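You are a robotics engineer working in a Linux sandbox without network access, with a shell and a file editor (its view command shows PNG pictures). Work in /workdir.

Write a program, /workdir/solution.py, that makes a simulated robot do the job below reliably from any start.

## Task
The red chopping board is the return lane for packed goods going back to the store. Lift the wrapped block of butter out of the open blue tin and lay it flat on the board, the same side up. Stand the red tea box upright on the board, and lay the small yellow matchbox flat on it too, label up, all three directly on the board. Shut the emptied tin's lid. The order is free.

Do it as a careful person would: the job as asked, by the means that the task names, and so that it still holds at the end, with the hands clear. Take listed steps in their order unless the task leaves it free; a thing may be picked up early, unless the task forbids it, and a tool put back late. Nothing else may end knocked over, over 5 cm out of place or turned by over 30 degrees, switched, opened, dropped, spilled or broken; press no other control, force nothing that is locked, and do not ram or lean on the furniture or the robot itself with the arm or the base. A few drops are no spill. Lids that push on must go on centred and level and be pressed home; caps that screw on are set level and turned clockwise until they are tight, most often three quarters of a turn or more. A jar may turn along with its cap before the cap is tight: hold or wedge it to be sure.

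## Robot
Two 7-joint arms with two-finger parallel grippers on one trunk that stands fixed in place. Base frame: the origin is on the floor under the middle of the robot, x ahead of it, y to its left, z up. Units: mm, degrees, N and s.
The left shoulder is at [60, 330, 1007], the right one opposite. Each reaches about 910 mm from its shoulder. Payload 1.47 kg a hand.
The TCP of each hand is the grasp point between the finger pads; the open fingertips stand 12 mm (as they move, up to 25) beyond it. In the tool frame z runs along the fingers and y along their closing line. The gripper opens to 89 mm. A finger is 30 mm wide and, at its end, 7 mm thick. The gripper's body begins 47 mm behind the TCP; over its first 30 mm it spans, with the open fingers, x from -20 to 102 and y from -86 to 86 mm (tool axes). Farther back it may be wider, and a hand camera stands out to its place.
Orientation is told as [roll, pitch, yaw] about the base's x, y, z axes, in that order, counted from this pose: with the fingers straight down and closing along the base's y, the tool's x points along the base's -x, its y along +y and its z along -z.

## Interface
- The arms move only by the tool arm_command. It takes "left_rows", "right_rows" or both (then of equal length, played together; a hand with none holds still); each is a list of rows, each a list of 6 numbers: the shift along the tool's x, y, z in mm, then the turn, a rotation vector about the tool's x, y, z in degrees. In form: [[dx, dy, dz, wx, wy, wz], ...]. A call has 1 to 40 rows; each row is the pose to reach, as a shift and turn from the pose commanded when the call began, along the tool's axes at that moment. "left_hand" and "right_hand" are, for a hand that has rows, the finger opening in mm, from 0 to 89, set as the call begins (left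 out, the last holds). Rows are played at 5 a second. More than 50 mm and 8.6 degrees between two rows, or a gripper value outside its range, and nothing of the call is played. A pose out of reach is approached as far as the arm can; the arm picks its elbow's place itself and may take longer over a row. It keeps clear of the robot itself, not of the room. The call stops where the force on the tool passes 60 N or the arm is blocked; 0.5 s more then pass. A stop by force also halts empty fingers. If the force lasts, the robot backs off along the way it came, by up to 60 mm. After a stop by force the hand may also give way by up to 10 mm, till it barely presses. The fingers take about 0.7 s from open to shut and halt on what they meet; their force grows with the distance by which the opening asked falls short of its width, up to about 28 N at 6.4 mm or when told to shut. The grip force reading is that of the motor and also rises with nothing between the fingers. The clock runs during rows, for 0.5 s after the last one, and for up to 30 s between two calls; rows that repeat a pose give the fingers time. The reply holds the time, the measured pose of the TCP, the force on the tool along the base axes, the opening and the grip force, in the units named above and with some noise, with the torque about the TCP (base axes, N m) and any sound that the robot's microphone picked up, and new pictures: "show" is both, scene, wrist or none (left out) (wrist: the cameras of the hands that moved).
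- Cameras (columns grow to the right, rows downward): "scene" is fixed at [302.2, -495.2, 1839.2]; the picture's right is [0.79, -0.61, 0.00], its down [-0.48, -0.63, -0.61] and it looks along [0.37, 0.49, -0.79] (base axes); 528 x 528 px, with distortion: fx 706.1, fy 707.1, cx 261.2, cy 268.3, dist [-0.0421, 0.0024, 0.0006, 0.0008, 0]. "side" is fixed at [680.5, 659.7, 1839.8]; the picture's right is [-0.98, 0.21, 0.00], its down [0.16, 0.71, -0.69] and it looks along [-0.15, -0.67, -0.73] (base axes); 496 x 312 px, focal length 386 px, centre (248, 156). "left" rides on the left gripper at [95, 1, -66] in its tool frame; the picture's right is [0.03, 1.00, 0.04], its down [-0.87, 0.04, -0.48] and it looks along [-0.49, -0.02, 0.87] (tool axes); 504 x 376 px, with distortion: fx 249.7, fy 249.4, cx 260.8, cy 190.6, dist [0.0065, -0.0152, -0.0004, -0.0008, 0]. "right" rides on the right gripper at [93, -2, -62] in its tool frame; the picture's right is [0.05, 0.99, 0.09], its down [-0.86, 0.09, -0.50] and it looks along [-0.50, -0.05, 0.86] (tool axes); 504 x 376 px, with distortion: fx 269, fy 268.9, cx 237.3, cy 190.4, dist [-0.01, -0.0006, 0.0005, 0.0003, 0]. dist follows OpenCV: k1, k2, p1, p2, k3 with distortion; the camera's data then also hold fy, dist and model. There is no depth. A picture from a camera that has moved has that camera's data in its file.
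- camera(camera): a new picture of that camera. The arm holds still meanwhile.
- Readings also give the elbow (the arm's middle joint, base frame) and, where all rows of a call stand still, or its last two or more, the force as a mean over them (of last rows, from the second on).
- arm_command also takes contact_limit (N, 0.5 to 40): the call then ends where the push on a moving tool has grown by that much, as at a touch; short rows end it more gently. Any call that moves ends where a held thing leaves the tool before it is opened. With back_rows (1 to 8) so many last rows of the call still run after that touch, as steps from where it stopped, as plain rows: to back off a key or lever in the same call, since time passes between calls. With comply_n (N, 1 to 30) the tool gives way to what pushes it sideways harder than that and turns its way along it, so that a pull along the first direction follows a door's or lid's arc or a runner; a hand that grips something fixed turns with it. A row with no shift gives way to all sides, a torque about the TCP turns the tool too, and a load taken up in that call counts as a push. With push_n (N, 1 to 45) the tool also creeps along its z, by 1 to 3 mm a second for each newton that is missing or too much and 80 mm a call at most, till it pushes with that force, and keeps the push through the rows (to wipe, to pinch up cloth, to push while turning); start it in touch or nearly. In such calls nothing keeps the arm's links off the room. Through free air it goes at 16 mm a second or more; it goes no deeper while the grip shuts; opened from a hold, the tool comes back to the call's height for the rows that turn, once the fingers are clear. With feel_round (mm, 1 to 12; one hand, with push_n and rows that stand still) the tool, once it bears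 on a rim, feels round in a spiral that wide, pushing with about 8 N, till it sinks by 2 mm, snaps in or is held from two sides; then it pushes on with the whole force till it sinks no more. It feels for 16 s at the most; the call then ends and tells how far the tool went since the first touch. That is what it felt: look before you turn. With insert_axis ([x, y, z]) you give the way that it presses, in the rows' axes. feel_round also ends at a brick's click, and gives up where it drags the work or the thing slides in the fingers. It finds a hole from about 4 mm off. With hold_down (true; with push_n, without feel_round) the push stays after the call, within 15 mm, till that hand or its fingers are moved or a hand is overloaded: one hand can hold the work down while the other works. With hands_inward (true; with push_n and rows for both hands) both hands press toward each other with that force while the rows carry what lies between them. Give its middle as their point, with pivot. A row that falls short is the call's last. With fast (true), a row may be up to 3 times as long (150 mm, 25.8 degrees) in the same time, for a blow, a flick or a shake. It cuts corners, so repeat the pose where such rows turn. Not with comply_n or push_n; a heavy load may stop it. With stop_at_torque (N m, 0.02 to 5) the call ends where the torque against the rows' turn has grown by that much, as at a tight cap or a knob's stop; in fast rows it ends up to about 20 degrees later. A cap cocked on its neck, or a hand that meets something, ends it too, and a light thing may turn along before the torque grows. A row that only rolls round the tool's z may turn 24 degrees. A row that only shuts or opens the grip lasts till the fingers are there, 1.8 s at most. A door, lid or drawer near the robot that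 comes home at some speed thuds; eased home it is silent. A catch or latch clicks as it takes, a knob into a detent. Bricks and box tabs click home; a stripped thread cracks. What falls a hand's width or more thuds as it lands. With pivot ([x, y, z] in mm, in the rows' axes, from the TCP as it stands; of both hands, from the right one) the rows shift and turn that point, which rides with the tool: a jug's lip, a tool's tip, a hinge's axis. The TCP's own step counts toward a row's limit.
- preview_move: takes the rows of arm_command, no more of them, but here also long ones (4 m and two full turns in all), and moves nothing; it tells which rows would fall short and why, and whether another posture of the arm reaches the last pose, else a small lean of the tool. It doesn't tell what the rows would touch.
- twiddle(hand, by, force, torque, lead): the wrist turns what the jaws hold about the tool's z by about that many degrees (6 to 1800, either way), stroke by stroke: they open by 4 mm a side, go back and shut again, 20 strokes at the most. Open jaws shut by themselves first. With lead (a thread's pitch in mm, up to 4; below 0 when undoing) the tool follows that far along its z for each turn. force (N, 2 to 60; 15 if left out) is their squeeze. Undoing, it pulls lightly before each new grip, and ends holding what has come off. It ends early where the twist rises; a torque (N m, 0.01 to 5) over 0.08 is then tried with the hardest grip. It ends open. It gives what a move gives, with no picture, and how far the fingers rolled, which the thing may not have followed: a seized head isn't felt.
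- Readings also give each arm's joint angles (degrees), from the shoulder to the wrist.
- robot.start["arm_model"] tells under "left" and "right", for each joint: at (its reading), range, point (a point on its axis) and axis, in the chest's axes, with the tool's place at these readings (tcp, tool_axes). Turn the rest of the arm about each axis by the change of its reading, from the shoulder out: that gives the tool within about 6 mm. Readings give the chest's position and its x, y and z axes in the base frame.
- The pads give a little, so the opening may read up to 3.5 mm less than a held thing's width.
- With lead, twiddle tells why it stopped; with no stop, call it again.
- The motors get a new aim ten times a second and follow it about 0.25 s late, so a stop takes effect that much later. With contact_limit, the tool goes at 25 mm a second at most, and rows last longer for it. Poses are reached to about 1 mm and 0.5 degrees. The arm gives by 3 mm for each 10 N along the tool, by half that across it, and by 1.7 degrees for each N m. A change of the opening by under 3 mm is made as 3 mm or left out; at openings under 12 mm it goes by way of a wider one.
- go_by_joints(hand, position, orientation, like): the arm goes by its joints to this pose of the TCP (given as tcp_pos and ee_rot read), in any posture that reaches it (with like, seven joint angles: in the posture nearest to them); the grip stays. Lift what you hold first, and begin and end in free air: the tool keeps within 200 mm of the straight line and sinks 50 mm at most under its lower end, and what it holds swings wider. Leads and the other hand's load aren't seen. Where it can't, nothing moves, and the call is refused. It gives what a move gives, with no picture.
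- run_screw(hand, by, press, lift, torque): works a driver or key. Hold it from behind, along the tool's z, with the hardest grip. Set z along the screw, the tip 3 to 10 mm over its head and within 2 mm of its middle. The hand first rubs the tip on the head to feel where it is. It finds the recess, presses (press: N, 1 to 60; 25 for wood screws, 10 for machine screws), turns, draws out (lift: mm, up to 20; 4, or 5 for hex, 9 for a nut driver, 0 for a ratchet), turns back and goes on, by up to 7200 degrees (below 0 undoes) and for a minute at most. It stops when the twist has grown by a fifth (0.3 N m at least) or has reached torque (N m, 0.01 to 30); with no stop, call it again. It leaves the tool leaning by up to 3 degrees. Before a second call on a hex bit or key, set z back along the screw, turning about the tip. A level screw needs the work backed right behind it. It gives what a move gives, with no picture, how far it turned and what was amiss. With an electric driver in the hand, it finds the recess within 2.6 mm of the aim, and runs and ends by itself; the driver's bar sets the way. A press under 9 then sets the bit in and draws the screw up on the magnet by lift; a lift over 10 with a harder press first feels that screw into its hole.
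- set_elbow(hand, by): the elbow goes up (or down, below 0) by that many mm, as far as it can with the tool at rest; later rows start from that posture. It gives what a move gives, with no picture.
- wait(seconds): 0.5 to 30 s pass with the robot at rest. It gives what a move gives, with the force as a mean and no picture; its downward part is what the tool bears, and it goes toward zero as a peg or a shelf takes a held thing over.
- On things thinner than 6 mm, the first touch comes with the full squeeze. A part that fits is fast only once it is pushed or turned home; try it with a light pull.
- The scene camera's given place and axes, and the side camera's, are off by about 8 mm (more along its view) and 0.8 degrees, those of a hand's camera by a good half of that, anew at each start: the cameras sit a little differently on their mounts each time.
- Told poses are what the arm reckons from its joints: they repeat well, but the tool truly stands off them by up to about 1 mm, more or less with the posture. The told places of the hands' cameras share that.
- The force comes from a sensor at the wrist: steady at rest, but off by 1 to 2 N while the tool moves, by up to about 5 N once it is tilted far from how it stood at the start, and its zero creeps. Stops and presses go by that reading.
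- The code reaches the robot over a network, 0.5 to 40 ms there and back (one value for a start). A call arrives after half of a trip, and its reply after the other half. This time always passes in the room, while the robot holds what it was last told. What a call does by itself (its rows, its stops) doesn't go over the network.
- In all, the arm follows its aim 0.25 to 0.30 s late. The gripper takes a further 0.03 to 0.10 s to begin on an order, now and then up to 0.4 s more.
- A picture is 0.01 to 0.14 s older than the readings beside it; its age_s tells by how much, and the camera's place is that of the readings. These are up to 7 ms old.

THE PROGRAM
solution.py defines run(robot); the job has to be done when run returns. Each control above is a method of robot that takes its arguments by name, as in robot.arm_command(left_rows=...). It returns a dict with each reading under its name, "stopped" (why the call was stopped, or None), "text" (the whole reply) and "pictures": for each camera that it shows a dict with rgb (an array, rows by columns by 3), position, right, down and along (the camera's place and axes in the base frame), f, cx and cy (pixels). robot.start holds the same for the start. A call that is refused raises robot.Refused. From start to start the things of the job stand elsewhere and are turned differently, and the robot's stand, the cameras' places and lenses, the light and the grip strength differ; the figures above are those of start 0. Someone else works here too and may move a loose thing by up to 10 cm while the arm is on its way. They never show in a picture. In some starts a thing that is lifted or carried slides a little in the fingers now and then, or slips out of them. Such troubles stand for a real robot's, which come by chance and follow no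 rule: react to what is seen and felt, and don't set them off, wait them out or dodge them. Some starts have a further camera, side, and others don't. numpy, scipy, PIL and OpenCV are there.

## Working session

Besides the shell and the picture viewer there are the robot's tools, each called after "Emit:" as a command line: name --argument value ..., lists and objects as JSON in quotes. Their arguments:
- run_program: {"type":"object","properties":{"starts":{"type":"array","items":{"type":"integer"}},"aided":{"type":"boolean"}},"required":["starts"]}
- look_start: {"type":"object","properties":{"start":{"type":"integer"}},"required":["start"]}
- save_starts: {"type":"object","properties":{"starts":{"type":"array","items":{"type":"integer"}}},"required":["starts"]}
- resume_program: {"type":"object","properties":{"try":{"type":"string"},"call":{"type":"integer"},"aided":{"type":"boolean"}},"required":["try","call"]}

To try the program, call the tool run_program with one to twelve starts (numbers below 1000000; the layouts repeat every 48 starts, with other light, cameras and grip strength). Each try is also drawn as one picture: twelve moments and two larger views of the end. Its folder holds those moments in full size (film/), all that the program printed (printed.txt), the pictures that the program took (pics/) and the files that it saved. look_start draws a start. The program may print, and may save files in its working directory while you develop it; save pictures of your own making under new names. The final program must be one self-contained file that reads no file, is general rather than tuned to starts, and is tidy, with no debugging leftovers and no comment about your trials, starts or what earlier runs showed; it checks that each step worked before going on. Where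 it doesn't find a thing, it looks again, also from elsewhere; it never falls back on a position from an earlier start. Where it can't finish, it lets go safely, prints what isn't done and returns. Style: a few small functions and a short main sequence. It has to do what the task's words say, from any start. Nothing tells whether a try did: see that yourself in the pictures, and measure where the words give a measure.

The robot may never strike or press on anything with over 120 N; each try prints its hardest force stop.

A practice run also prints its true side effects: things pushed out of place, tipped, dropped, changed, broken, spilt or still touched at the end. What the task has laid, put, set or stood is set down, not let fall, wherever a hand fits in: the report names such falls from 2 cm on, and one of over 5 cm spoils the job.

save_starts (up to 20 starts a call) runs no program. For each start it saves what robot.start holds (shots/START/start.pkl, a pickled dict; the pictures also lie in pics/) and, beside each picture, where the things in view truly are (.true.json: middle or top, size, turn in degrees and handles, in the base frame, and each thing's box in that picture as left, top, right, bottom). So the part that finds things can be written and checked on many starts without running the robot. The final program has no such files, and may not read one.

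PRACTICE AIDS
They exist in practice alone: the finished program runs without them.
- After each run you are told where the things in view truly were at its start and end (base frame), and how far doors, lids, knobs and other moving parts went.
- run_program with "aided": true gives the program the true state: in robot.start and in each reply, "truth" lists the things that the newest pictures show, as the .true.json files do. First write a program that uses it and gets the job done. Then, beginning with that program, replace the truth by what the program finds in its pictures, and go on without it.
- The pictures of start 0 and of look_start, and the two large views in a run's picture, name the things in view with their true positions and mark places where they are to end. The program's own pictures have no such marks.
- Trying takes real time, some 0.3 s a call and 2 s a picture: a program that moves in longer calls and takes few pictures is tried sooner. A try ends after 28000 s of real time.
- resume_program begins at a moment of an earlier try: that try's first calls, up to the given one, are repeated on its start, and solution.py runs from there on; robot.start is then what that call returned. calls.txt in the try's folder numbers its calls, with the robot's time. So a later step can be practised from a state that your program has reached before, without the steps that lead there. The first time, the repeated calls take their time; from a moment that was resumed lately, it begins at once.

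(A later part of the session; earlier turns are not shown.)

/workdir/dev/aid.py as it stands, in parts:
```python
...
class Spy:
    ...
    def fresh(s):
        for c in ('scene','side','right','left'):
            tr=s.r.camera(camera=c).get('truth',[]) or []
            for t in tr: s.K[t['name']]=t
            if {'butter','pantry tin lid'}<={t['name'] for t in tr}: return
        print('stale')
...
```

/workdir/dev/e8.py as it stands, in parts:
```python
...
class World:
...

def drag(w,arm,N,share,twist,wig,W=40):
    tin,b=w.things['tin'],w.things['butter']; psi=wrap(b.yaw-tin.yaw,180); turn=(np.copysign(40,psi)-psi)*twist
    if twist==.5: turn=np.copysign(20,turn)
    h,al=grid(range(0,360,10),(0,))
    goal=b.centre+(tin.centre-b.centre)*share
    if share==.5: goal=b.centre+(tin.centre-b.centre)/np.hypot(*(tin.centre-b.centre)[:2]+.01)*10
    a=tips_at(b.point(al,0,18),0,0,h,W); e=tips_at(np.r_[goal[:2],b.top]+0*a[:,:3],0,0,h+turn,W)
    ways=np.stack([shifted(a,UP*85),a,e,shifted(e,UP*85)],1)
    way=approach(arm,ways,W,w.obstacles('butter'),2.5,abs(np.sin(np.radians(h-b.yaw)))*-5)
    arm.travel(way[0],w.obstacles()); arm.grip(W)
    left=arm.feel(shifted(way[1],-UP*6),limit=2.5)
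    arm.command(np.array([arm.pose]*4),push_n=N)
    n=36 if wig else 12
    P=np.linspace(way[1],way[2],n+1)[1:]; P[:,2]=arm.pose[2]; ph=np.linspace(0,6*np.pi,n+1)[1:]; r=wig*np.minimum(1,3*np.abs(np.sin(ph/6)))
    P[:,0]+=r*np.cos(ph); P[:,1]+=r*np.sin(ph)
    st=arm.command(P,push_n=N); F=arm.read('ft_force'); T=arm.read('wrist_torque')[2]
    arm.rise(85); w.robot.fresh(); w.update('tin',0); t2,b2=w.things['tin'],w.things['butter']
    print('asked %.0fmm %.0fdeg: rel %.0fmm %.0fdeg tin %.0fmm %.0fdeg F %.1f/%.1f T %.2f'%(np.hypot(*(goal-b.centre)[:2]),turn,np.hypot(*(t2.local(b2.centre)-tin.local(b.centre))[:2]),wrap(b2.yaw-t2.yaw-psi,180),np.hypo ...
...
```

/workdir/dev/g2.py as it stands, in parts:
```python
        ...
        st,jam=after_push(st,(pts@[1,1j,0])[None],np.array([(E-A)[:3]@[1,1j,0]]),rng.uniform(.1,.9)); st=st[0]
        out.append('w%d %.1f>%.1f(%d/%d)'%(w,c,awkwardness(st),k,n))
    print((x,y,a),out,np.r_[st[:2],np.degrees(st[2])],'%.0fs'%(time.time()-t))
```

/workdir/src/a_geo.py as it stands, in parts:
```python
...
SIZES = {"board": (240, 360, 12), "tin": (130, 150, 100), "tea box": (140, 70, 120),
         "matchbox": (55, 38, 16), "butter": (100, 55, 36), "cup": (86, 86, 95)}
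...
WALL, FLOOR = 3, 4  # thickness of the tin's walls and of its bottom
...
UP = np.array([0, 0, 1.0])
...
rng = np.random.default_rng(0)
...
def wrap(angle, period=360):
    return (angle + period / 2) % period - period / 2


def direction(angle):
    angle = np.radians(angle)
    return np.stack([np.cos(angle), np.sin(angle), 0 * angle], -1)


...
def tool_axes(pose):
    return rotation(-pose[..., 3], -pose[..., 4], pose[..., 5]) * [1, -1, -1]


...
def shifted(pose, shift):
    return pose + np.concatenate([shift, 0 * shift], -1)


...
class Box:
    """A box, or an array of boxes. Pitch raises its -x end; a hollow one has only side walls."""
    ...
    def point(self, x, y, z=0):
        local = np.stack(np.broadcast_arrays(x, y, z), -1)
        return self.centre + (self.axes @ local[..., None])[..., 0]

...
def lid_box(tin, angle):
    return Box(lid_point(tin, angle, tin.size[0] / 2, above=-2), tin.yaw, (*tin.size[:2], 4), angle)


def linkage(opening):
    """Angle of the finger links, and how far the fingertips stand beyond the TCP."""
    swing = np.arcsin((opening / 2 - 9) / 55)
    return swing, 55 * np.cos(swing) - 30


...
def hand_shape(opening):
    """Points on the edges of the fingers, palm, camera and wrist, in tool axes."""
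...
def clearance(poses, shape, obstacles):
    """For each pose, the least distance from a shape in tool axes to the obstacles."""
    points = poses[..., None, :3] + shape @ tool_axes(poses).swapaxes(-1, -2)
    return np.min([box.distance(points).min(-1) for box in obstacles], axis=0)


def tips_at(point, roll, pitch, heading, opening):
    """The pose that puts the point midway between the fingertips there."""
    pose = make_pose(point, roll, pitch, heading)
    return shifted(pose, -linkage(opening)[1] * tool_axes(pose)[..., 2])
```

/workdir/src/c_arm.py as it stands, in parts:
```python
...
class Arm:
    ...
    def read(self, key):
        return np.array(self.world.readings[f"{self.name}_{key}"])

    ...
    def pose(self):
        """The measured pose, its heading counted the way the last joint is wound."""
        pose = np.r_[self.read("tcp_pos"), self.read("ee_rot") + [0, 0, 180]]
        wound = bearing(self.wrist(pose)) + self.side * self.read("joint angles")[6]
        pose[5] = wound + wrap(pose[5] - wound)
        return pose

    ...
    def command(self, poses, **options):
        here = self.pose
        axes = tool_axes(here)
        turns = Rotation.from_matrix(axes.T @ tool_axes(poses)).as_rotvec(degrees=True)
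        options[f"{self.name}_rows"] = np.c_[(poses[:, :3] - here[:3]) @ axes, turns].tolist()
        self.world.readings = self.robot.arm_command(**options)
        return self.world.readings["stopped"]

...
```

Emit:
run_program --starts '[3,8,11,14,19,20,27,34]' --aided true

```text
start 3: the program ran to its end; ended at 137 s after 57 calls; force stops 0; side effects: biscuit tin was pushed out of place; picture: runs/016_start3/film.png
truly, at the start (base frame, mm): butter middle [682.0, -317.0, 917.0], turned -117.0 degrees; chopping board middle [768.0, -11.0, 901.0], turned -178.0 degrees; tea box middle [539.0, -27.0, 955.0], turned 95.0 degrees; matchbox middle [587.0, 218.0, 903.0], turned 4.0 degrees; pantry tin lid middle [743.0, -305.0, 1062.0], turned to 79.6 degrees (shut 0.0, open 105.0); matchbox tray middle [587.0, 218.0, 901.0], slid to 0.0 (shut 0.0, open 38.0); mate cup middle [529.0, 329.0, 943.0], turned -138.0 degrees; coffee cup middle [833.0, 153.0, 1390.0], turned -152.0 degrees
truly, at the end (base frame, mm): butter middle [600.0, -502.0, 913.0], turned -127.0 degrees; chopping board middle [768.0, -11.0, 901.0], turned -178.0 degrees; tea box middle [539.0, -27.0, 955.0], turned 95.0 degrees; matchbox middle [587.0, 218.0, 903.0], turned 4.0 degrees; pantry tin lid middle [699.0, -311.0, 1061.0], turned to 101.6 degrees (shut 0.0, open 105.0); pantry tin middle [619.0, -321.0, 945.0], turned -83.0 degrees; lid middle [794.0, -676.0, 1039.0], turned -105.0 degrees; storage jar middle [794.0, -676.0, 969.0], turned -105.0 degrees; mate cup middle [529.0, 329.0, 943.0], turned -138.0 degrees; lid middle [909.0, -564.0, 1019.0], turned -103.0 degrees; storage jar middle [909.0, -564.0, 959.0], turned -103.0 degrees; thermos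 flask middle [943.0, -448.0, 1033.0], turned 144.0 degrees; kettle lid middle [625.0, 585.0, 1045.0], turned -127.0 degrees; matchbox tray middle [587.0, 218.0, 901.0], slid to 0.0 (shut 0.0, open 38.0); stove kettle middle [607.0, 604.0, 1015.0], turned -47.0 degrees; straw tin middle [954.0, -326.0, 995.0], turned 131.0 degrees
truly, parts that move: pantry tin lid turns from 0 (shut) to 105 (open) degrees: 79.6 at the start, 79.5 to 101.6 on the way, 101.6 at the end; matchbox tray slides from 0 (shut) to 38 (open) mm: 0 at the start, 0 to 0 on the way, 0 at the end; gas cooker oven knob turns from 0 (shut) to 210 (open) degrees: -0 at the start, -0 to -0 on the way, -0 at the end
pulled butter [-8.  -4.2] 56 tin [ 618.5 -319.8] 7 lid 80
asked 10mm -0deg: rel 6mm 0deg tin 0mm 0deg F 2.1/7.0 T -0.02 
asked 0mm -20deg: rel 2mm -1deg tin 0mm 0deg F 2.6/9.8 T 0.16 
asked 3mm -15deg: rel 4mm -8deg tin 1mm 0deg F 1.8/6.0 T 0.06 
end butter [0.7 1.7] 47 tin [ 618.5 -320.8] 7 lid 102
left 1.2 52.8 15.1

start 8: the program ran to its end; ended at 47 s after 24 calls; force stops 0; side effects: biscuit tin was pushed out of place; butter was dragged, not carried; picture: runs/016_start8/film.png
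truly, at the start (base frame, mm): butter middle [686.0, -170.0, 922.0], turned 180.0 degrees; chopping board middle [769.0, 144.0, 906.0], turned 179.0 degrees; tea box middle [511.0, 36.0, 960.0], turned -139.0 degrees; matchbox middle [568.0, 223.0, 908.0], turned -102.0 degrees; pantry tin lid middle [752.0, -161.0, 1067.0], turned to 81.3 degrees (shut 0.0, open 105.0); matchbox tray middle [568.0, 223.0, 905.0], slid to 0.0 (shut 0.0, open 38.0)
truly, at the end (base frame, mm): 
truly, parts that move: pantry tin lid turns from 0 (shut) to 105 (open) degrees: 81.3 at the start, 81.3 to 81.3 on the way, 81.3 at the end; matchbox tray slides from 0 (shut) to 38 (open) mm: 0 at the start, 0 to 0 on the way, 0 at the end
pulled butter [-9.4 -4.6] -3 tin [ 624.1 -168.9] 3 lid 81
stale
trouble the right hand has no room or reach

start 11: the program ran to its end; ended at 99 s after 47 calls; force stops 0; side effects: butter was dragged, not carried; picture: runs/016_start11/film.png
truly, at the start (base frame, mm): butter middle [717.0, -239.0, 918.0], turned -110.0 degrees; chopping board middle [818.0, 81.0, 902.0], turned 173.0 degrees; tea box middle [573.0, 65.0, 956.0], turned 86.0 degrees; matchbox middle [562.0, 355.0, 904.0], turned -165.0 degrees; pantry tin lid middle [797.0, -248.0, 1064.0], turned to 87.4 degrees (shut 0.0, open 105.0)
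truly, at the end (base frame, mm): butter middle [669.0, -223.0, 918.0], turned -124.0 degrees; chopping board middle [818.0, 81.0, 902.0], turned 173.0 degrees; tea box middle [573.0, 65.0, 956.0], turned 86.0 degrees; matchbox middle [562.0, 355.0, 904.0], turned -165.0 degrees; pantry tin lid middle [760.0, -258.0, 1062.0], turned to 100.6 degrees (shut 0.0, open 105.0); pantry tin middle [688.0, -224.0, 946.0], turned -116.0 degrees; thermos flask middle [948.0, -295.0, 1034.0], turned -135.0 degrees; matchbox tray middle [562.0, 355.0, 902.0], slid to 0.0 (shut 0.0, open 38.0); mate cup middle [683.0, 408.0, 944.0], turned -136.0 degrees; glass bowl middle [1010.0, -68.0, 947.0], turned -110.0 degrees; straw tin middle [1055.0, -256.0, 996.0], turned -150.0 degrees; storage jar middle [1027.0, -436.0, 960.0], turned -115.0 degrees
truly, parts that move: pantry tin lid turns from 0 (shut) to 105 (open) degrees: 87.4 at the start, 87.3 to 100.6 on the way, 100.6 at the end; matchbox tray slides from 0 (shut) to 38 (open) mm: 0 at the start, 0 to 0 on the way, 0 at the end
pulled butter [-17.3  -7.4] 82 tin [ 664.4 -220.4] -12 lid 87
stale
asked 10mm -0deg: rel 0mm 0deg tin 7mm 0deg F 1.8/7.5 T -0.02 
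asked 0mm -20deg: rel 1mm -0deg tin 3mm -2deg F 1.2/10.5 T 0.15 
asked 18mm -42deg: rel 1mm -0deg tin 20mm -12deg F 1.3/8.1 T 0.11 
end butter [-17.9  -7.5] 82 tin [ 688.4 -224. ] -26 lid 101
trouble the right hand has no room or reach

start 14: the program ran to its end; ended at 48 s after 23 calls; force stops 0; side effects: biscuit tin was pushed out of place; butter was dragged, not carried; picture: runs/016_start14/film.png
truly, at the start (base frame, mm): butter middle [485.0, -540.0, 927.0], turned -107.0 degrees; chopping board middle [718.0, -356.0, 911.0], turned 130.0 degrees; tea box middle [551.0, -208.0, 965.0], turned -119.0 degrees; matchbox middle [610.0, -108.0, 913.0], turned 66.0 degrees; pantry tin lid middle [523.0, -593.0, 1073.0], turned to 93.0 degrees (shut 0.0, open 105.0); pantry tin middle [471.0, -546.0, 955.0], turned -132.0 degrees; highball middle [532.0, -693.0, 1438.0], turned -138.0 degrees
truly, at the end (base frame, mm): 
truly, parts that move: pantry tin lid turns from 0 (shut) to 105 (open) degrees: 93 at the start, 93 to 93 on the way, 93 at the end
pulled butter [ 5.5 14.5] -65 tin [ 420.1 -498. ] -43 lid 93
stale
trouble the right hand has no room or reach

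start 19: the program ran to its end; ended at 54 s after 23 calls; force stops 0; side effects: biscuit tin was pushed out of place; butter was dragged, not carried; picture: runs/016_start19/film.png
truly, at the start (base frame, mm): butter middle [497.0, -554.0, 922.0], turned -138.0 degrees; chopping board middle [725.0, -361.0, 906.0], turned 147.0 degrees; tea box middle [436.0, -308.0, 960.0], turned 86.0 degrees; matchbox middle [721.0, -62.0, 908.0], turned -172.0 degrees; pantry tin lid middle [543.0, -611.0, 1065.0], turned to 103.7 degrees (shut 0.0, open 105.0)
truly, at the end (base frame, mm): butter middle [442.0, -511.0, 922.0], turned -139.0 degrees; chopping board middle [725.0, -361.0, 906.0], turned 147.0 degrees; tea box middle [436.0, -308.0, 960.0], turned 86.0 degrees; matchbox middle [721.0, -62.0, 908.0], turned -172.0 degrees; pantry tin lid middle [487.0, -568.0, 1065.0], turned to 103.9 degrees (shut 0.0, open 105.0); pantry tin middle [422.0, -517.0, 950.0], turned -128.0 degrees; thermos flask middle [542.0, -752.0, 1037.0], turned 84.0 degrees; lid middle [542.0, -752.0, 1182.0], turned 84.0 degrees; straw tin middle [663.0, -780.0, 1000.0], turned 162.0 degrees; straw tin lid middle [663.0, -780.0, 1106.0], turned 162.0 degrees; glass bowl middle [775.0, -618.0, 950.0], turned -149.0 degrees; lid middle [449.0, -915.0, 1024.0], turned 162.0 degrees; storage jar middle [449.0, -915.0, 964.0], turned 162.0 degrees; lid middle [340.0, -937.0, 1044.0], turned -177.0 degrees; biscuit pack middle [392.0, -524.0, 609.0], turned -140.0 degrees; storage jar middle [340.0, -937.0, 974.0], turned -177.0 degrees
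truly, parts that move: pantry tin lid turns from 0 (shut) to 105 (open) degrees: 103.7 at the start, 103.7 to 103.9 on the way, 103.9 at the end
pulled butter [12.3 17.5] 79 tin [ 421.6 -516.3] -38 lid 104
asked 10mm -0deg: rel 1mm -0deg tin 0mm 0deg F 3.3/6.6 T -0.03 
trouble the right hand has no room or reach

start 20: the program ran to its end; ended at 106 s after 45 calls; force stops 0; side effects: biscuit tin was pushed out of place; butter was dropped, not set down; butter was let fall 5 cm into its place; picture: runs/016_start20/film.png
truly, at the start (base frame, mm): butter middle [640.0, -231.0, 931.0], turned 135.0 degrees; chopping board middle [760.0, 88.0, 915.0], turned 167.0 degrees; tea box middle [517.0, 13.0, 969.0], turned 92.0 degrees; matchbox middle [721.0, 413.0, 917.0], turned -99.0 degrees; pantry tin lid middle [725.0, -230.0, 1075.0], turned to 97.6 degrees (shut 0.0, open 105.0); pantry tin middle [649.0, -236.0, 959.0], turned -85.0 degrees
truly, at the end (base frame, mm): butter middle [579.0, -242.0, 931.0], turned 143.0 degrees; chopping board middle [760.0, 88.0, 915.0], turned 167.0 degrees; tea box middle [517.0, 13.0, 969.0], turned 92.0 degrees; matchbox middle [721.0, 413.0, 917.0], turned -99.0 degrees; pantry tin lid middle [656.0, -237.0, 1075.0], turned to 97.8 degrees (shut 0.0, open 105.0); pantry tin middle [580.0, -243.0, 959.0], turned -85.0 degrees; thermos flask middle [790.0, -365.0, 1046.0], turned 136.0 degrees; lid middle [790.0, -365.0, 1191.0], turned 136.0 degrees; mate cup middle [550.0, 440.0, 956.0], turned -168.0 degrees; lid middle [733.0, -596.0, 1053.0], turned -81.0 degrees; straw tin middle [966.0, -261.0, 1009.0], turned 129.0 degrees; storage jar middle [733.0, -596.0, 983.0], turned -81.0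 degrees; glass bowl middle [934.0, -80.0, 959.0], turned -115.0 degrees; lid middle [922.0, -479.0, 1033.0], turned -170.0 degrees; storage jar middle [922.0, -479.0, 973.0], turned -170.0 degrees; matchbox tray middle [721.0, 413.0, 914.0], slid to 0.0 (shut 0.0, open 38.0)
truly, parts that move: pantry tin lid turns from 0 (shut) to 105 (open) degrees: 97.6 at the start, 97.6 to 97.8 on the way, 97.8 at the end; matchbox tray slides from 0 (shut) to 38 (open) mm: 0 at the start, 0 to 0 on the way, 0 at the end
pulled butter [-8.7  6.9] -51 tin [ 580.2 -243.2] 5 lid 98
asked 10mm 0deg: rel 9mm 0deg tin 0mm 0deg F 2.4/5.9 T 0.02 
asked 0mm 20deg: rel 1mm 5deg tin 0mm 0deg F 0.6/10.6 T -0.18 
asked 2mm 6deg: rel 3mm 5deg tin 0mm 0deg F 2.1/7.3 T 0.03 
end butter [ 0.7 -0.9] -41 tin [ 580.2 -243.2] 5 lid 98
left 0.4 51.7 9.5
trouble stopped in row 8 (right hand): the held thing left the tool; the commanded pose is now the measured one

start 27: the program ran to its end; ended at 106 s after 44 calls; force stops 0; side effects: biscuit tin was pushed out of place; butter was dropped, not set down; butter was let fall 5 cm into its place; picture: runs/016_start27/film.png
truly, at the start (base frame, mm): butter middle [690.0, -121.0, 931.0], turned 39.0 degrees; chopping board middle [752.0, 185.0, 915.0], turned -174.0 degrees; tea box middle [522.0, 140.0, 969.0], turned -116.0 degrees; matchbox middle [562.0, 398.0, 917.0], turned 54.0 degrees; pantry tin lid middle [769.0, -101.0, 1074.0], turned to 102.7 degrees (shut 0.0, open 105.0)
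truly, at the end (base frame, mm): butter middle [625.0, -139.0, 931.0], turned 51.0 degrees; chopping board middle [752.0, 185.0, 915.0], turned -174.0 degrees; tea box middle [522.0, 140.0, 969.0], turned -116.0 degrees; matchbox middle [562.0, 398.0, 917.0], turned 54.0 degrees; pantry tin lid middle [704.0, -119.0, 1074.0], turned to 103.0 degrees (shut 0.0, open 105.0); pantry tin middle [624.0, -137.0, 959.0], turned -77.0 degrees; thermos flask middle [856.0, -250.0, 1046.0], turned -148.0 degrees; lid middle [856.0, -250.0, 1191.0], turned -148.0 degrees; mate cup middle [510.0, 532.0, 956.0], turned -149.0 degrees; matchbox tray middle [562.0, 398.0, 914.0], slid to 0.0 (shut 0.0, open 38.0); straw tin lid middle [977.0, -133.0, 1115.0], turned -168.0 degrees; straw tin middle [977.0, -133.0, 1009.0], turned -168.0 degrees; glass bowl middle [959.0, 47.0, 959.0], turned -107.0 degrees; lid middle [825.0, -483.0, 1053.0], turned -50.0 degrees; storage jar middle [825.0, -483.0, 983.0], turned -50.0 degrees; coffee cup middle [811.0, 349.0, 1404.0], turned -148.0 degrees
truly, parts that move: pantry tin lid turns from 0 (shut) to 105 (open) degrees: 102.7 at the start, 102.7 to 103 on the way, 103 at the end; matchbox tray slides from 0 (shut) to 38 (open) mm: 0 at the start, 0 to 0 on the way, 0 at the end
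pulled butter [-0.5  1.1] 25 tin [ 623.8 -138. ] 13 lid 103
asked 10mm 0deg: rel 8mm 1deg tin 0mm 0deg F 3.8/7.0 T -0.04 
asked 0mm 20deg: rel 1mm 0deg tin 0mm 0deg F 3.6/10.3 T -0.15 
asked 7mm 14deg: rel 5mm 6deg tin 0mm 0deg F 1.4/6.7 T -0.09 
end butter [ 0.8 -2.2] 32 tin [ 623.8 -138. ] 13 lid 103
left 0.9 52.0 8.4
trouble stopped in row 8 (right hand): the held thing left the tool; the commanded pose is now the measured one

start 34: the program ran to its end; ended at 87 s after 38 calls; force stops 0; side effects: biscuit tin was pushed out of place; butter was dragged, not carried; picture: runs/016_start34/film.png
truly, at the start (base frame, mm): butter middle [669.0, -188.0, 924.0], turned -175.0 degrees; chopping board middle [752.0, 123.0, 908.0], turned -180.0 degrees; tea box middle [495.0, 17.0, 962.0], turned -160.0 degrees; matchbox middle [510.0, 336.0, 910.0], turned 40.0 degrees; pantry tin lid middle [743.0, -167.0, 1069.0], turned to 98.3 degrees (shut 0.0, open 105.0); matchbox tray middle [510.0, 336.0, 908.0], slid to 0.0 (shut 0.0, open 38.0); pantry tin middle [666.0, -169.0, 952.0], turned -89.0 degrees
truly, at the end (base frame, mm): butter middle [598.0, -174.0, 924.0], turned -156.0 degrees; chopping board middle [752.0, 123.0, 908.0], turned -180.0 degrees; tea box middle [495.0, 17.0, 962.0], turned -160.0 degrees; matchbox middle [510.0, 336.0, 910.0], turned 40.0 degrees; pantry tin lid middle [674.0, -168.0, 1069.0], turned to 98.8 degrees (shut 0.0, open 105.0); pantry tin middle [596.0, -169.0, 952.0], turned -89.0 degrees; thermos flask middle [806.0, -344.0, 1040.0], turned 148.0 degrees; mate cup middle [556.0, 430.0, 950.0], turned 148.0 degrees; lid middle [806.0, -344.0, 1184.0], turned 148.0 degrees; matchbox tray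 middle [510.0, 336.0, 908.0], slid to 0.0 (shut 0.0, open 38.0); straw tin middle [967.0, -216.0, 1002.0], turned -173.0 degrees; glass bowl middle [947.0, -49.0, 953.0], turned -114.0 degrees; biscuit pack middle [580.0, -193.0, 611.0], turned -105.0 degrees; lid middle [767.0, -573.0, 1046.0], turned -73.0 degrees; storage jar middle [939.0, -435.0, 966.0], turned -162.0 degrees; storage jar middle [767.0, -573.0, 976.0], turned -73.0 degrees
truly, parts that move: pantry tin lid turns from 0 (shut) to 105 (open) degrees: 98.3 at the start, 98.3 to 98.8 on the way, 98.8 at the end; matchbox tray slides from 0 (shut) to 38 (open) mm: 0 at the start, 0 to 0 on the way, 0 at the end
pulled butter [  2.6 -18.8] 4 tin [ 596.  -169.3] 1 lid 99
asked 10mm 0deg: rel 8mm 1deg tin 0mm 0deg F 2.8/7.0 T 0.02 
asked 0mm 20deg: rel 2mm 1deg tin 0mm 0deg F 2.0/10.3 T -0.14 
asked 13mm 34deg: rel 8mm 17deg tin 0mm 0deg F 1.3/7.3 T -0.03 
end butter [ 1.9 -4.7] 23 tin [ 596.  -169.3] 1 lid 99
trouble the right hand has no room or reach
```

```bash
cd /workdir; tail -5 runs/016_start20/calls.txt | cut -c1-200; tail -4 runs/016_start27/calls.txt | cut -c1-200; ls runs/016_start20 runs/016_start20/film; cat > dev/e9.py <<'E'
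def run(robot):
    robot=Spy(robot); w=World.__new__(World); w.robot=robot; w.readings=robot.start; arm=Arm(w,'right'); robot.fresh()
    arm.command(np.array([arm.pose]*3)); f0=arm.read('mean force'); z0=arm.pose[2]-robot.K['butter']['centre'][2]
    for k in range(12):
        st=arm.command(np.array([shifted(arm.pose,UP*10)]*3)); b=robot.K['butter']
        print(k,'z',arm.pose[2],'rel',round(arm.pose[2]-b['centre'][2]-z0,1),b['tilt'],arm.read('grip_width'),arm.read('gripper_force'),arm.read('ft_force')-f0,st)
        if st: break
E
python3 - <<'E'
s=open('/workdir/dev/e8.py').read(); open('/workdir/dev/w0.py','w').write(s[:s.index('def drag')])
E
cat src/a_geo.py src/c_arm.py src/e_tin.py dev/aid.py dev/w0.py dev/e9.py > solution.py
```

```text
41 96.3 s arm_command
42 98.2 s arm_command
43 102.2 s arm_command
44 104.2 s arm_command
45 106.1 s arm_command
41 98.5 s arm_command
42 102.4 s arm_command
43 104.4 s arm_command
44 106.5 s arm_command
runs/016_start20:
calls.txt
film
film.png
pics
printed.txt
solution.py

runs/016_start20/film:
00_0s.png
01_13s.png
02_26s.png
03_32s.png
04_39s.png
05_51s.png
06_60s.png
07_67s.png
08_85s.png
09_87s.png
10_98s.png
11_106s.png
```

Emit:
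resume_program --try "runs/016_start27" --call 43 --aided true

```text
start 27: the program ran to its end; ended at 114 s after 9 calls; force stops 0; side effects: biscuit tin was pushed out of place; butter was dropped, not set down; butter was let fall 6 cm into its place; picture: runs/017_start27/film.png
truly, at the start (base frame, mm): butter middle [690.0, -121.0, 931.0], turned 39.0 degrees; chopping board middle [752.0, 185.0, 915.0], turned -174.0 degrees; tea box middle [522.0, 140.0, 969.0], turned -116.0 degrees; matchbox middle [562.0, 398.0, 917.0], turned 54.0 degrees; pantry tin lid middle [769.0, -101.0, 1074.0], turned to 102.7 degrees (shut 0.0, open 105.0)
truly, at the end (base frame, mm): butter middle [631.0, -145.0, 931.0], turned 47.0 degrees; chopping board middle [752.0, 185.0, 915.0], turned -174.0 degrees; tea box middle [522.0, 140.0, 969.0], turned -116.0 degrees; matchbox middle [562.0, 398.0, 917.0], turned 54.0 degrees; pantry tin lid middle [704.0, -119.0, 1074.0], turned to 103.0 degrees (shut 0.0, open 105.0); pantry tin middle [624.0, -137.0, 959.0], turned -77.0 degrees; thermos flask middle [856.0, -250.0, 1046.0], turned -148.0 degrees; lid middle [856.0, -250.0, 1191.0], turned -148.0 degrees; mate cup middle [510.0, 532.0, 956.0], turned -149.0 degrees; matchbox tray middle [562.0, 398.0, 914.0], slid to 0.0 (shut 0.0, open 38.0); straw tin middle [977.0, -133.0, 1009.0], turned -168.0 degrees; straw tin lid middle [977.0, -133.0, 1115.0], turned -168.0 degrees; glass bowl middle [959.0, 47.0, 959.0], turned -107.0 degrees; lid middle [825.0, -483.0, 1053.0], turned -50.0 degrees; storage jar middle [825.0, -483.0, 983.0], turned -50.0 degrees; biscuit pack middle [629.0, -167.0, 618.0], turned -95.0 degrees
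truly, parts that move: pantry tin lid turns from 0 (shut) to 105 (open) degrees: 102.7 at the start, 102.7 to 103 on the way, 103 at the end; matchbox tray slides from 0 (shut) to 38 (open) mm: 0 at the start, 0 to 0 on the way, 0 at the end
0 z 963.1 rel 0.4 0 51.5 7.5 [-1.  -0.4 -6.2] None
1 z 973.6 rel -0.1 0 51.5 7.3 [-0.9 -0.  -6.3] None
2 z 983.9 rel 0.2 0 51.5 7.5 [-0.8 -0.1 -6.4] None
3 z 993.7 rel 0.0 0 51.5 7.4 [-0.9 -0.2 -6.6] None
4 z 1003.8 rel 0.1 0 51.5 7.6 [-1.  -0.2 -6.3] None
5 z 1013.6 rel -0.1 0 51.5 7.8 [-1.  -0.3 -6.4] None
6 z 1023.9 rel 69.2 0 48.8 0.0 [-0.8 -0.2 -2.8] stopped in row 3 (right hand): the held thing left the tool; the commanded pose is now the measured one
```

```bash
cd /workdir; cat > dev/g3.py <<'E'
import time,sys
exec(open('/workdir/src/a_geo.py').read())
np.set_printoptions(precision=1,suppress=True,linewidth=200)
tin=Box(np.array([0,0,50.]),0,SIZES['tin'],hollow=True); lid=lid_box(tin,100)
def grid(*values): return np.array(list(product(*values)), float).T
def margin(x,y,psi,depth):
    b=Box(np.array([x,y,22.]),psi,SIZES['butter']); best=-9
    for w in (63,70,77,84):
        al,ac,t=grid(*(((-8,-4,0,4,8),(-4,-2,0,2,4),(-12,-6,0,6,12)) if depth>10 else (range(-16,17,4),range(-10,11,2),range(-30,31,6))))
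        P=tips_at(b.point(al,ac,18-depth),0,0,psi+180+t,w)
        sh=hand_shape(w); sh=sh[sh[:,2]>-90]
        best=max(best,clearance(P,sh,[tin,b]).max())
    return best
for depth in (18,6):
  print(depth)
  for psi in (0,5,10,15,20,30,40,50,60,65,70):
    print(psi,'perp',[round(float(margin(*(d*direction(psi+90))[:2],psi,depth)),1) for d in (0,4,8,12,16)],'along',[round(float(margin(*(d*direction(psi))[:2],psi,depth)),1) for d in (8,16)])
E
time python3 dev/g3.py
```

```text
18
0 perp [0.0, 0.0, -0.2, -0.1, 0.2] along [0.0, 0.0]
5 perp [-0.2, 0.0, 0.2, 0.3, 0.3] along [-0.2, -0.3]
10 perp [-0.1, -0.2, -0.2, -0.1, -0.1] along [-0.1, -0.5]
15 perp [0.1, 0.1, 0.1, 0.1, 0.1] along [0.1, 0.0]
20 perp [2.7, 1.6, 0.1, 0.1, 0.1] along [2.7, 1.5]
30 perp [3.6, 3.8, 2.2, 0.4, -0.2] along [3.6, 2.9]
40 perp [4.1, 4.1, 3.5, 2.0, 0.0] along [4.1, 2.4]
50 perp [3.5, 3.5, 2.0, 0.3, -0.3] along [3.5, 1.5]
60 perp [0.1, 0.1, -0.2, -0.4, -0.6] along [0.1, -0.4]
65 perp [-0.3, -0.3, -0.3, -0.4, -0.3] along [-0.3, -0.4]
70 perp [-0.1, -0.1, -0.1, -0.4, -0.4] along [-0.1, -0.2]
6
0 perp [2.3, 1.9, 0.2, 0.2, 0.2] along [2.3, 2.3]
5 perp [2.1, 1.9, 0.3, 0.3, 0.3] along [2.1, 2.1]
10 perp [2.5, 1.9, 0.8, 0.1, 0.1] along [2.5, 2.5]
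15 perp [4.6, 2.6, 1.9, 0.2, 0.1] along [4.6, 4.6]
20 perp [4.3, 3.7, 2.5, 1.7, 0.2] along [4.3, 4.3]
30 perp [5.7, 5.7, 4.0, 2.6, 1.3] along [5.7, 5.7]
40 perp [7.3, 5.7, 4.4, 3.0, 1.5] along [7.3, 7.3]
50 perp [6.3, 4.9, 3.2, 2.0, 0.7] along [6.3, 6.3]
60 perp [4.0, 2.8, 1.7, 0.2, -0.1] along [4.0, 4.0]
65 perp [3.0, 2.1, 0.6, -0.0, 0.1] along [3.0, 3.0]
70 perp [1.1, 0.7, 0.2, -0.0, 0.2] along [1.1, 1.1]
real	0m7.736s
user	0m6.868s
sys	0m0.994s
```

```bash
cd /workdir; cat > dev/g4.py <<'E'
import time,sys
exec(open('/workdir/src/a_geo.py').read())
np.set_printoptions(precision=1,suppress=True,linewidth=200)
GYRATION=54; PITCH=float(sys.argv[1]); DEPTH=int(sys.argv[2])
def slide(state, points, step, friction):
    turn = np.exp(1j * state[:, 2])
    local = (points - (state[:, 0] + 1j * state[:, 1])[:, None]) / turn[:, None]
    depths = np.stack([SIZES["butter"][0] / 2 - abs(local.real), SIZES["butter"][1] / 2 - abs(local.imag)])
    each, deepest = np.arange(len(state)), depths.min(0).argmax(1)
    lever, depths = local[each, deepest], depths[:, each, deepest]
    normal = -np.where(depths[0] < depths[1], np.sign(lever.real), 1j * np.sign(lever.imag)) + 1e-9
    depth, lever = np.maximum(depths.min(0), 0), lever / normal / GYRATION
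    across, along = -lever.imag, lever.real
    drag = (step / turn / normal).imag
    ratio = np.clip(((1 + across ** 2) * drag - across * along * depth) / np.maximum((1 + along ** 2) * depth - across * along * drag, 1e-6), -friction, friction)
    force = depth / np.maximum(1 + across * (across + along * ratio), 0.5)
    shift = force * (1 + 1j * ratio) * normal * turn
    return state + np.stack([shift.real, shift.imag, force * (across + along * ratio) / GYRATION], -1)
def jam(state):
    cos, sin = abs(np.cos(state[..., 2])), abs(np.sin(state[..., 2]))
    extent = np.stack([cos, sin], -1) * SIZES["butter"][0] + np.stack([sin, cos], -1) * SIZES["butter"][1]
    return (abs(state[..., :2]) + extent / 2 - np.divide(SIZES["tin"][:2], 2) + WALL).max(-1)
def tipshape(w): return np.array([(x, side * (w / 2 + y), linkage(w)[1]-3) for x in (-15.5,-5,5,15.5) for y in (0, 7) for side in (1, -1)])
tin=Box(np.array([0,0,50.]),0,SIZES['tin'],hollow=True); lid=lid_box(tin,99)
def library():
    out=[]
    for w in (0,46):
        sh=hand_shape(w); sh=sh[sh[:,2]<tipshape(w)[0,2]-20]
        for h in range(0,360,10):
            if abs(wrap(h-10))>168: continue
            n=900; roll=rng.uniform(-30,30,n) if w==0 else rng.uniform(-15,15,n); pitch=rng.uniform(-PITCH,PITCH,n)*(w==0)
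            p=np.c_[rng.uniform(-55,55,n),rng.uniform(-65,65,n),33-8*abs(np.sin(np.radians(pitch)))]
            P=tips_at(p,roll,pitch,h,w); s=rng.choice((-1,1),n)
            P=shifted(P,(s*(w/2+3.5)*(w>0))[:,None]*tool_axes(P)[...,1])
            ok=clearance(P,sh[::4],[tin,lid])>2.5; P,p,s=P[ok],p[ok],s[ok]
            if len(P)==0: continue
            ok=clearance(P,hand_shape(w),[tin,lid])>2.5; P,p,s=P[ok],p[ok],s[ok]
            if len(P)<2: continue
            i,j=rng.integers(0,len(P),(2,1500)); d=np.linalg.norm(p[i]-p[j],axis=1); k=(d>12)&(d<60)&((s[i]==s[j])|(w==0)); i,j=i[k][:150],j[k][:150]
            W=np.stack([P[i],P[j]],1); W=W[clearance(W.mean(1),sh,[tin,lid])>2.5]
            pts=W[...,None,:3]+tipshape(w)@tool_axes(W).swapaxes(-1,-2)
            out+=[(w,a,b) for a,b in zip(W,pts@[1,1j,0])]
    return [np.array(x) for x in zip(*out)]
t=time.time(); OP,WAYS,TIPS=library(); print(len(OP),(OP>0).sum(),time.time()-t)
def outcomes(st,friction=0.5,idx=None,n=20):
    if idx is None:
        loc=(TIPS[:,0]-st[0]-1j*st[1])/np.exp(1j*st[2]); gap=np.maximum(abs(loc.real)-50,abs(loc.imag)-27.5).min(1); idx=np.flatnonzero((gap>3)&(gap<25))
    S=np.tile(st,(len(idx),1)); a,b=TIPS[idx,0],TIPS[idx,1]; out=[]
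    for k in range(1,n+1):
        S=slide(S,a+(b-a)*k/n,(b-a).mean(1)/n,friction); out.append(S)
    out=np.stack(out,1); ok=np.maximum.accumulate(jam(out),1)<max(1,jam(st))
    return idx,out,ok
def perp(s): return ((s[...,0]+1j*s[...,1])/np.exp(1j*s[...,2])).imag
def awk(s):
    ang=abs(wrap(np.degrees(s[...,2]),180)); return np.hypot(perp(s)/12,(ang-38)/26)
def shaped(s):
    ang=abs(wrap(np.degrees(s[...,2]),180)); return np.hypot(perp(s)/25,(ang-38)/20)+np.maximum(s[...,0]-8,0)/25
def plan(st,depth):
    idx,out,ok=outcomes(st)
    c=np.where(ok,awk(out),99); i,k=np.unravel_index(c.argmin(),c.shape)
    if depth==1 or c.min()<0.6:
        if c.min()>0.6 and DEPTH==1: c=np.where(ok,shaped(out),99); i,k=np.unravel_index(c.argmin(),c.shape)
        return c.min(),idx[i],k
    c2=np.where(ok,shaped(out),99).ravel(); order=np.argsort(c2)[:int(ok.sum())]; flat=out.reshape(-1,3)[order]
    _,first=np.unique(np.round((flat-st)/[12,12,.17]),axis=0,return_index=True); best=(c.min()+0.15*0,idx[i],k)
    for f in np.sort(first)[:10]:
        if np.abs((flat[f]-st)/[6,6,.08]).max()<1: continue
        i,k=np.unravel_index(order[f],c.shape); v=max(plan(flat[f],depth-1)[0],.4)+0.15
        if v<best[0]: best=(v,idx[i],k)
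    return best
cases=[(0,-10,62),(-3,-16,1),(-13,1,89),(5,-13,-7),(-16,2,-72),(-1,14,-7),(7,14,-65),(6,-22,-2),(12,17,80),(19,0,90),(19,15,88),(-19,5,89),(1,-1,1),(8,-15,-78),(0,0,90),(10,28,0),(-16,7,71),(-3,15,-58),(0,11,-76),(-5,-16,-36)]
tot=0
for x,y,a in cases:
    st=np.array([x,y,np.radians(a)]); o=[]; t=time.time()
    for it in range(9):
        if awk(st)<0.9: break
        v,i,k=plan(st,DEPTH); _,out,ok=outcomes(st,rng.uniform(.2,.9),np.array([i])); st=out[0,min(k,max(ok[0].sum()-1,0))]
        o.append('w%d %.1f'%(OP[i],awk(st)))
    tot+=len(o); print((x,y,a),*o,np.r_[st[:2],np.degrees(st[2])],'%.0fs'%(time.time()-t))
print(tot)
E
(python3 dev/g4.py 0 2 > /tmp/o1 &  python3 dev/g4.py 25 2 > /tmp/o2; wait); cat /tmp/o1 /tmp/o2;  python3 dev/g4.py 0 1 | tail -21 | cut -c1-120
```

```text
7014 3626 0.870783805847168
(0, -10, 62) w46 0.6 [10.5  7.6 52.1] 0s
(-3, -16, 1) w0 1.3 w0 1.1 w46 0.4 [ -4.8   5.  -28.2] 0s
(-13, 1, 89) w46 1.6 w0 1.7 w0 1.1 w46 0.9 w46 0.5 [  7.8 -16.  134.5] 1s
(5, -13, -7) w0 0.9 w0 0.5 [  3.1  -4.2 -26.3] 0s
(-16, 2, -72) w46 1.7 w46 0.3 [  7.   -7.5 -45.7] 0s
(-1, 14, -7) w0 1.2 w0 1.0 w46 0.2 [  3.   -0.4 -32.5] 0s
(7, 14, -65) w0 1.3 w46 0.3 [  3.6  -1.5 -44.3] 0s
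(6, -22, -2) w46 1.6 w46 0.6 [  2.8  -2.6 -21.7] 0s
(12, 17, 80) w0 1.8 w46 0.2 [ 6.5  9.1 41. ] 0s
(19, 0, 90) w46 2.2 w46 2.0 w0 1.3 w0 1.6 w46 0.3 [ 6.1 10.2 41.7] 1s
(19, 15, 88) w0 2.3 w0 2.3 w0 2.3 w0 2.3 w0 2.3 w0 2.3 w0 2.3 w0 2.3 w0 2.3 [17.9 21.4 86.6] 1s
(-19, 5, 89) w46 1.7 w46 1.9 w0 1.0 w46 0.4 [  6.3  -4.7 131.5] 0s
(1, -1, 1) w46 1.5 w0 0.9 [ -6.9   5.8 -16. ] 0s
(8, -15, -78) w0 2.0 w46 1.4 w46 0.4 [  4.   -1.7 -46.5] 0s
(0, 0, 90) w0 2.2 w46 1.1 w0 0.3 [-7.5 -9.  44.9] 0s
(10, 28, 0) w46 2.6 w46 2.5 w46 2.5 w46 2.5 w46 2.5 w46 2.5 w46 2.5 w46 2.5 w0 2.5 [11.8 25.9  2.5] 1s
(-16, 7, 71) w46 1.5 w46 0.5 [ 6.9  3.2 48.1] 0s
(-3, 15, -58) [ -3.  15. -58.] 0s
(0, 11, -76) w0 1.7 w46 0.5 [  0.8   3.2 -50.3] 0s
(-5, -16, -36) w0 0.1 [ -3.5   2.7 -41.5] 0s
62
7585 3840 0.8811140060424805
(0, -10, 62) w0 1.0 w46 0.3 [-2.  -3.2 45.1] 0s
(-3, -16, 1) w46 1.5 w0 1.3 w0 0.8 [ -1.6  -8.9 -27.2] 0s
(-13, 1, 89) w46 1.6 w0 1.7 w46 0.6 [ -0.7   5.4 127.9] 0s
(5, -13, -7) w0 1.2 w0 0.6 [ -1.5  -2.  -23.9] 0s
(-16, 2, -72) w46 0.9 [  3.9   8.1 -52.1] 0s
(-1, 14, -7) w0 1.0 w46 1.3 w0 0.3 [ -4.    2.2 -31.4] 0s
(7, 14, -65) w0 1.2 w46 0.6 [ -3.9   9.1 -52.2] 0s
(6, -22, -2) w46 1.6 w0 1.1 w0 0.5 [  1.1  -3.2 -26.6] 0s
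(12, 17, 80) w0 1.7 w0 1.6 w46 1.8 w0 1.6 w0 1.6 w46 1.6 w0 1.6 w0 1.6 w0 1.6 [17.1 16.8 71.1] 2s
(19, 0, 90) w0 2.7 w0 2.7 w0 2.7 w0 2.7 w0 2.7 w0 2.7 w0 2.7 w0 2.7 w0 2.7 [25.4  1.4 83.8] 1s
(19, 15, 88) w0 2.1 w0 2.1 w46 2.1 w0 2.1 w46 2.1 w46 2.1 w0 2.1 w0 2.1 w0 2.1 [16.6 19.9 82.6] 1s
(-19, 5, 89) w46 2.2 w0 2.4 w46 0.9 w46 0.6 [-10.9  14.1 126.9] 0s
(1, -1, 1) w0 1.3 w0 1.2 w46 0.2 [ -4.5   3.2 -33.7] 0s
(8, -15, -78) w0 1.4 w0 1.6 w46 0.4 [  8.5 -10.  -47.2] 0s
(0, 0, 90) w0 2.2 w46 1.9 w46 0.8 [ -5.6  14.6 121. ] 0s
(10, 28, 0) w46 2.2 w46 2.1 w46 1.6 w46 1.4 w46 0.7 [ 4.8  1.3 20.7] 1s
(-16, 7, 71) w46 1.5 w46 0.5 [ 3.   1.6 50.8] 0s
(-3, 15, -58) [ -3.  15. -58.] 0s
(0, 11, -76) w0 1.7 w46 0.9 [  2.5  10.9 -49.7] 0s
(-5, -16, -36) w0 0.0 [  2.9  -2.6 -37.6] 0s
69
(0, -10, 62) w0 0.7 [-9.9 -8.6 53.7] 0s
(-3, -16, 1) w0 1.4 w0 0.8 [ -4.5   7.6 -21.8] 0s
(-13, 1, 89) w46 1.6 w46 1.1 w0 0.6 [-0.9  6.1 50.4] 0s
(5, -13, -7) w0 0.9 w0 0.5 [  3.1  -4.1 -26.3] 0s
(-16, 2, -72) w46 0.7 [ -1.6   3.8 -57.3] 0s
(-1, 14, -7) w46 2.3 w46 2.3 w46 2.3 w46 2.3 w46 2.3 w0 2.3 w0 2.3 w0 2.3 w0 2.3 [  0.2  29.1 -21.5] 0s
(7, 14, -65) w0 0.9 [ -4.    1.5 -59.6] 0s
(6, -22, -2) w46 1.5 w0 0.8 [  2.7   4.3 -20.6] 0s
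(12, 17, 80) w0 1.7 w46 0.2 [ 2.7  1.3 43.5] 0s
(19, 0, 90) w46 2.1 w0 1.8 w0 1.7 w0 1.7 w0 1.7 w0 1.7 w0 1.7 w0 1.7 w0 1.7 [15.3 18.  76.7] 0s
(19, 15, 88) w0 2.3 w0 2.3 w0 2.3 w0 2.3 w0 2.3 w0 2.3 w0 2.3 w0 2.3 w0 2.3 [17.9 21.4 86.6] 0s
(-19, 5, 89) w46 1.7 w0 1.9 w0 1.0 w46 0.5 [10.  13.8 51.5] 0s
(1, -1, 1) w46 1.9 w46 1.4 w0 0.9 [ -4.4   6.4 -18.2] 0s
(8, -15, -78) w0 2.0 w0 0.9 [ -3.8   8.1 -60.8] 0s
(0, 0, 90) w0 2.2 w46 1.6 w46 0.9 [ 1.3 -8.9 57. ] 0s
(10, 28, 0) w46 3.3 w46 3.3 w0 3.3 w0 3.3 w0 3.3 w0 3.3 w0 3.3 w0 3.3 w0 3.3 [ 7.4 37.3 -9.9] 0s
(-16, 7, 71) w0 1.1 w0 0.5 [-4.2 -1.1 49.4] 0s
(-3, 15, -58) [ -3.  15. -58.] 0s
(0, 11, -76) w0 1.1 w0 1.0 w0 0.4 [ -4.2   6.2 -49. ] 0s
(-5, -16, -36) w0 0.1 [ -3.8   3.  -41.7] 0s
68
```

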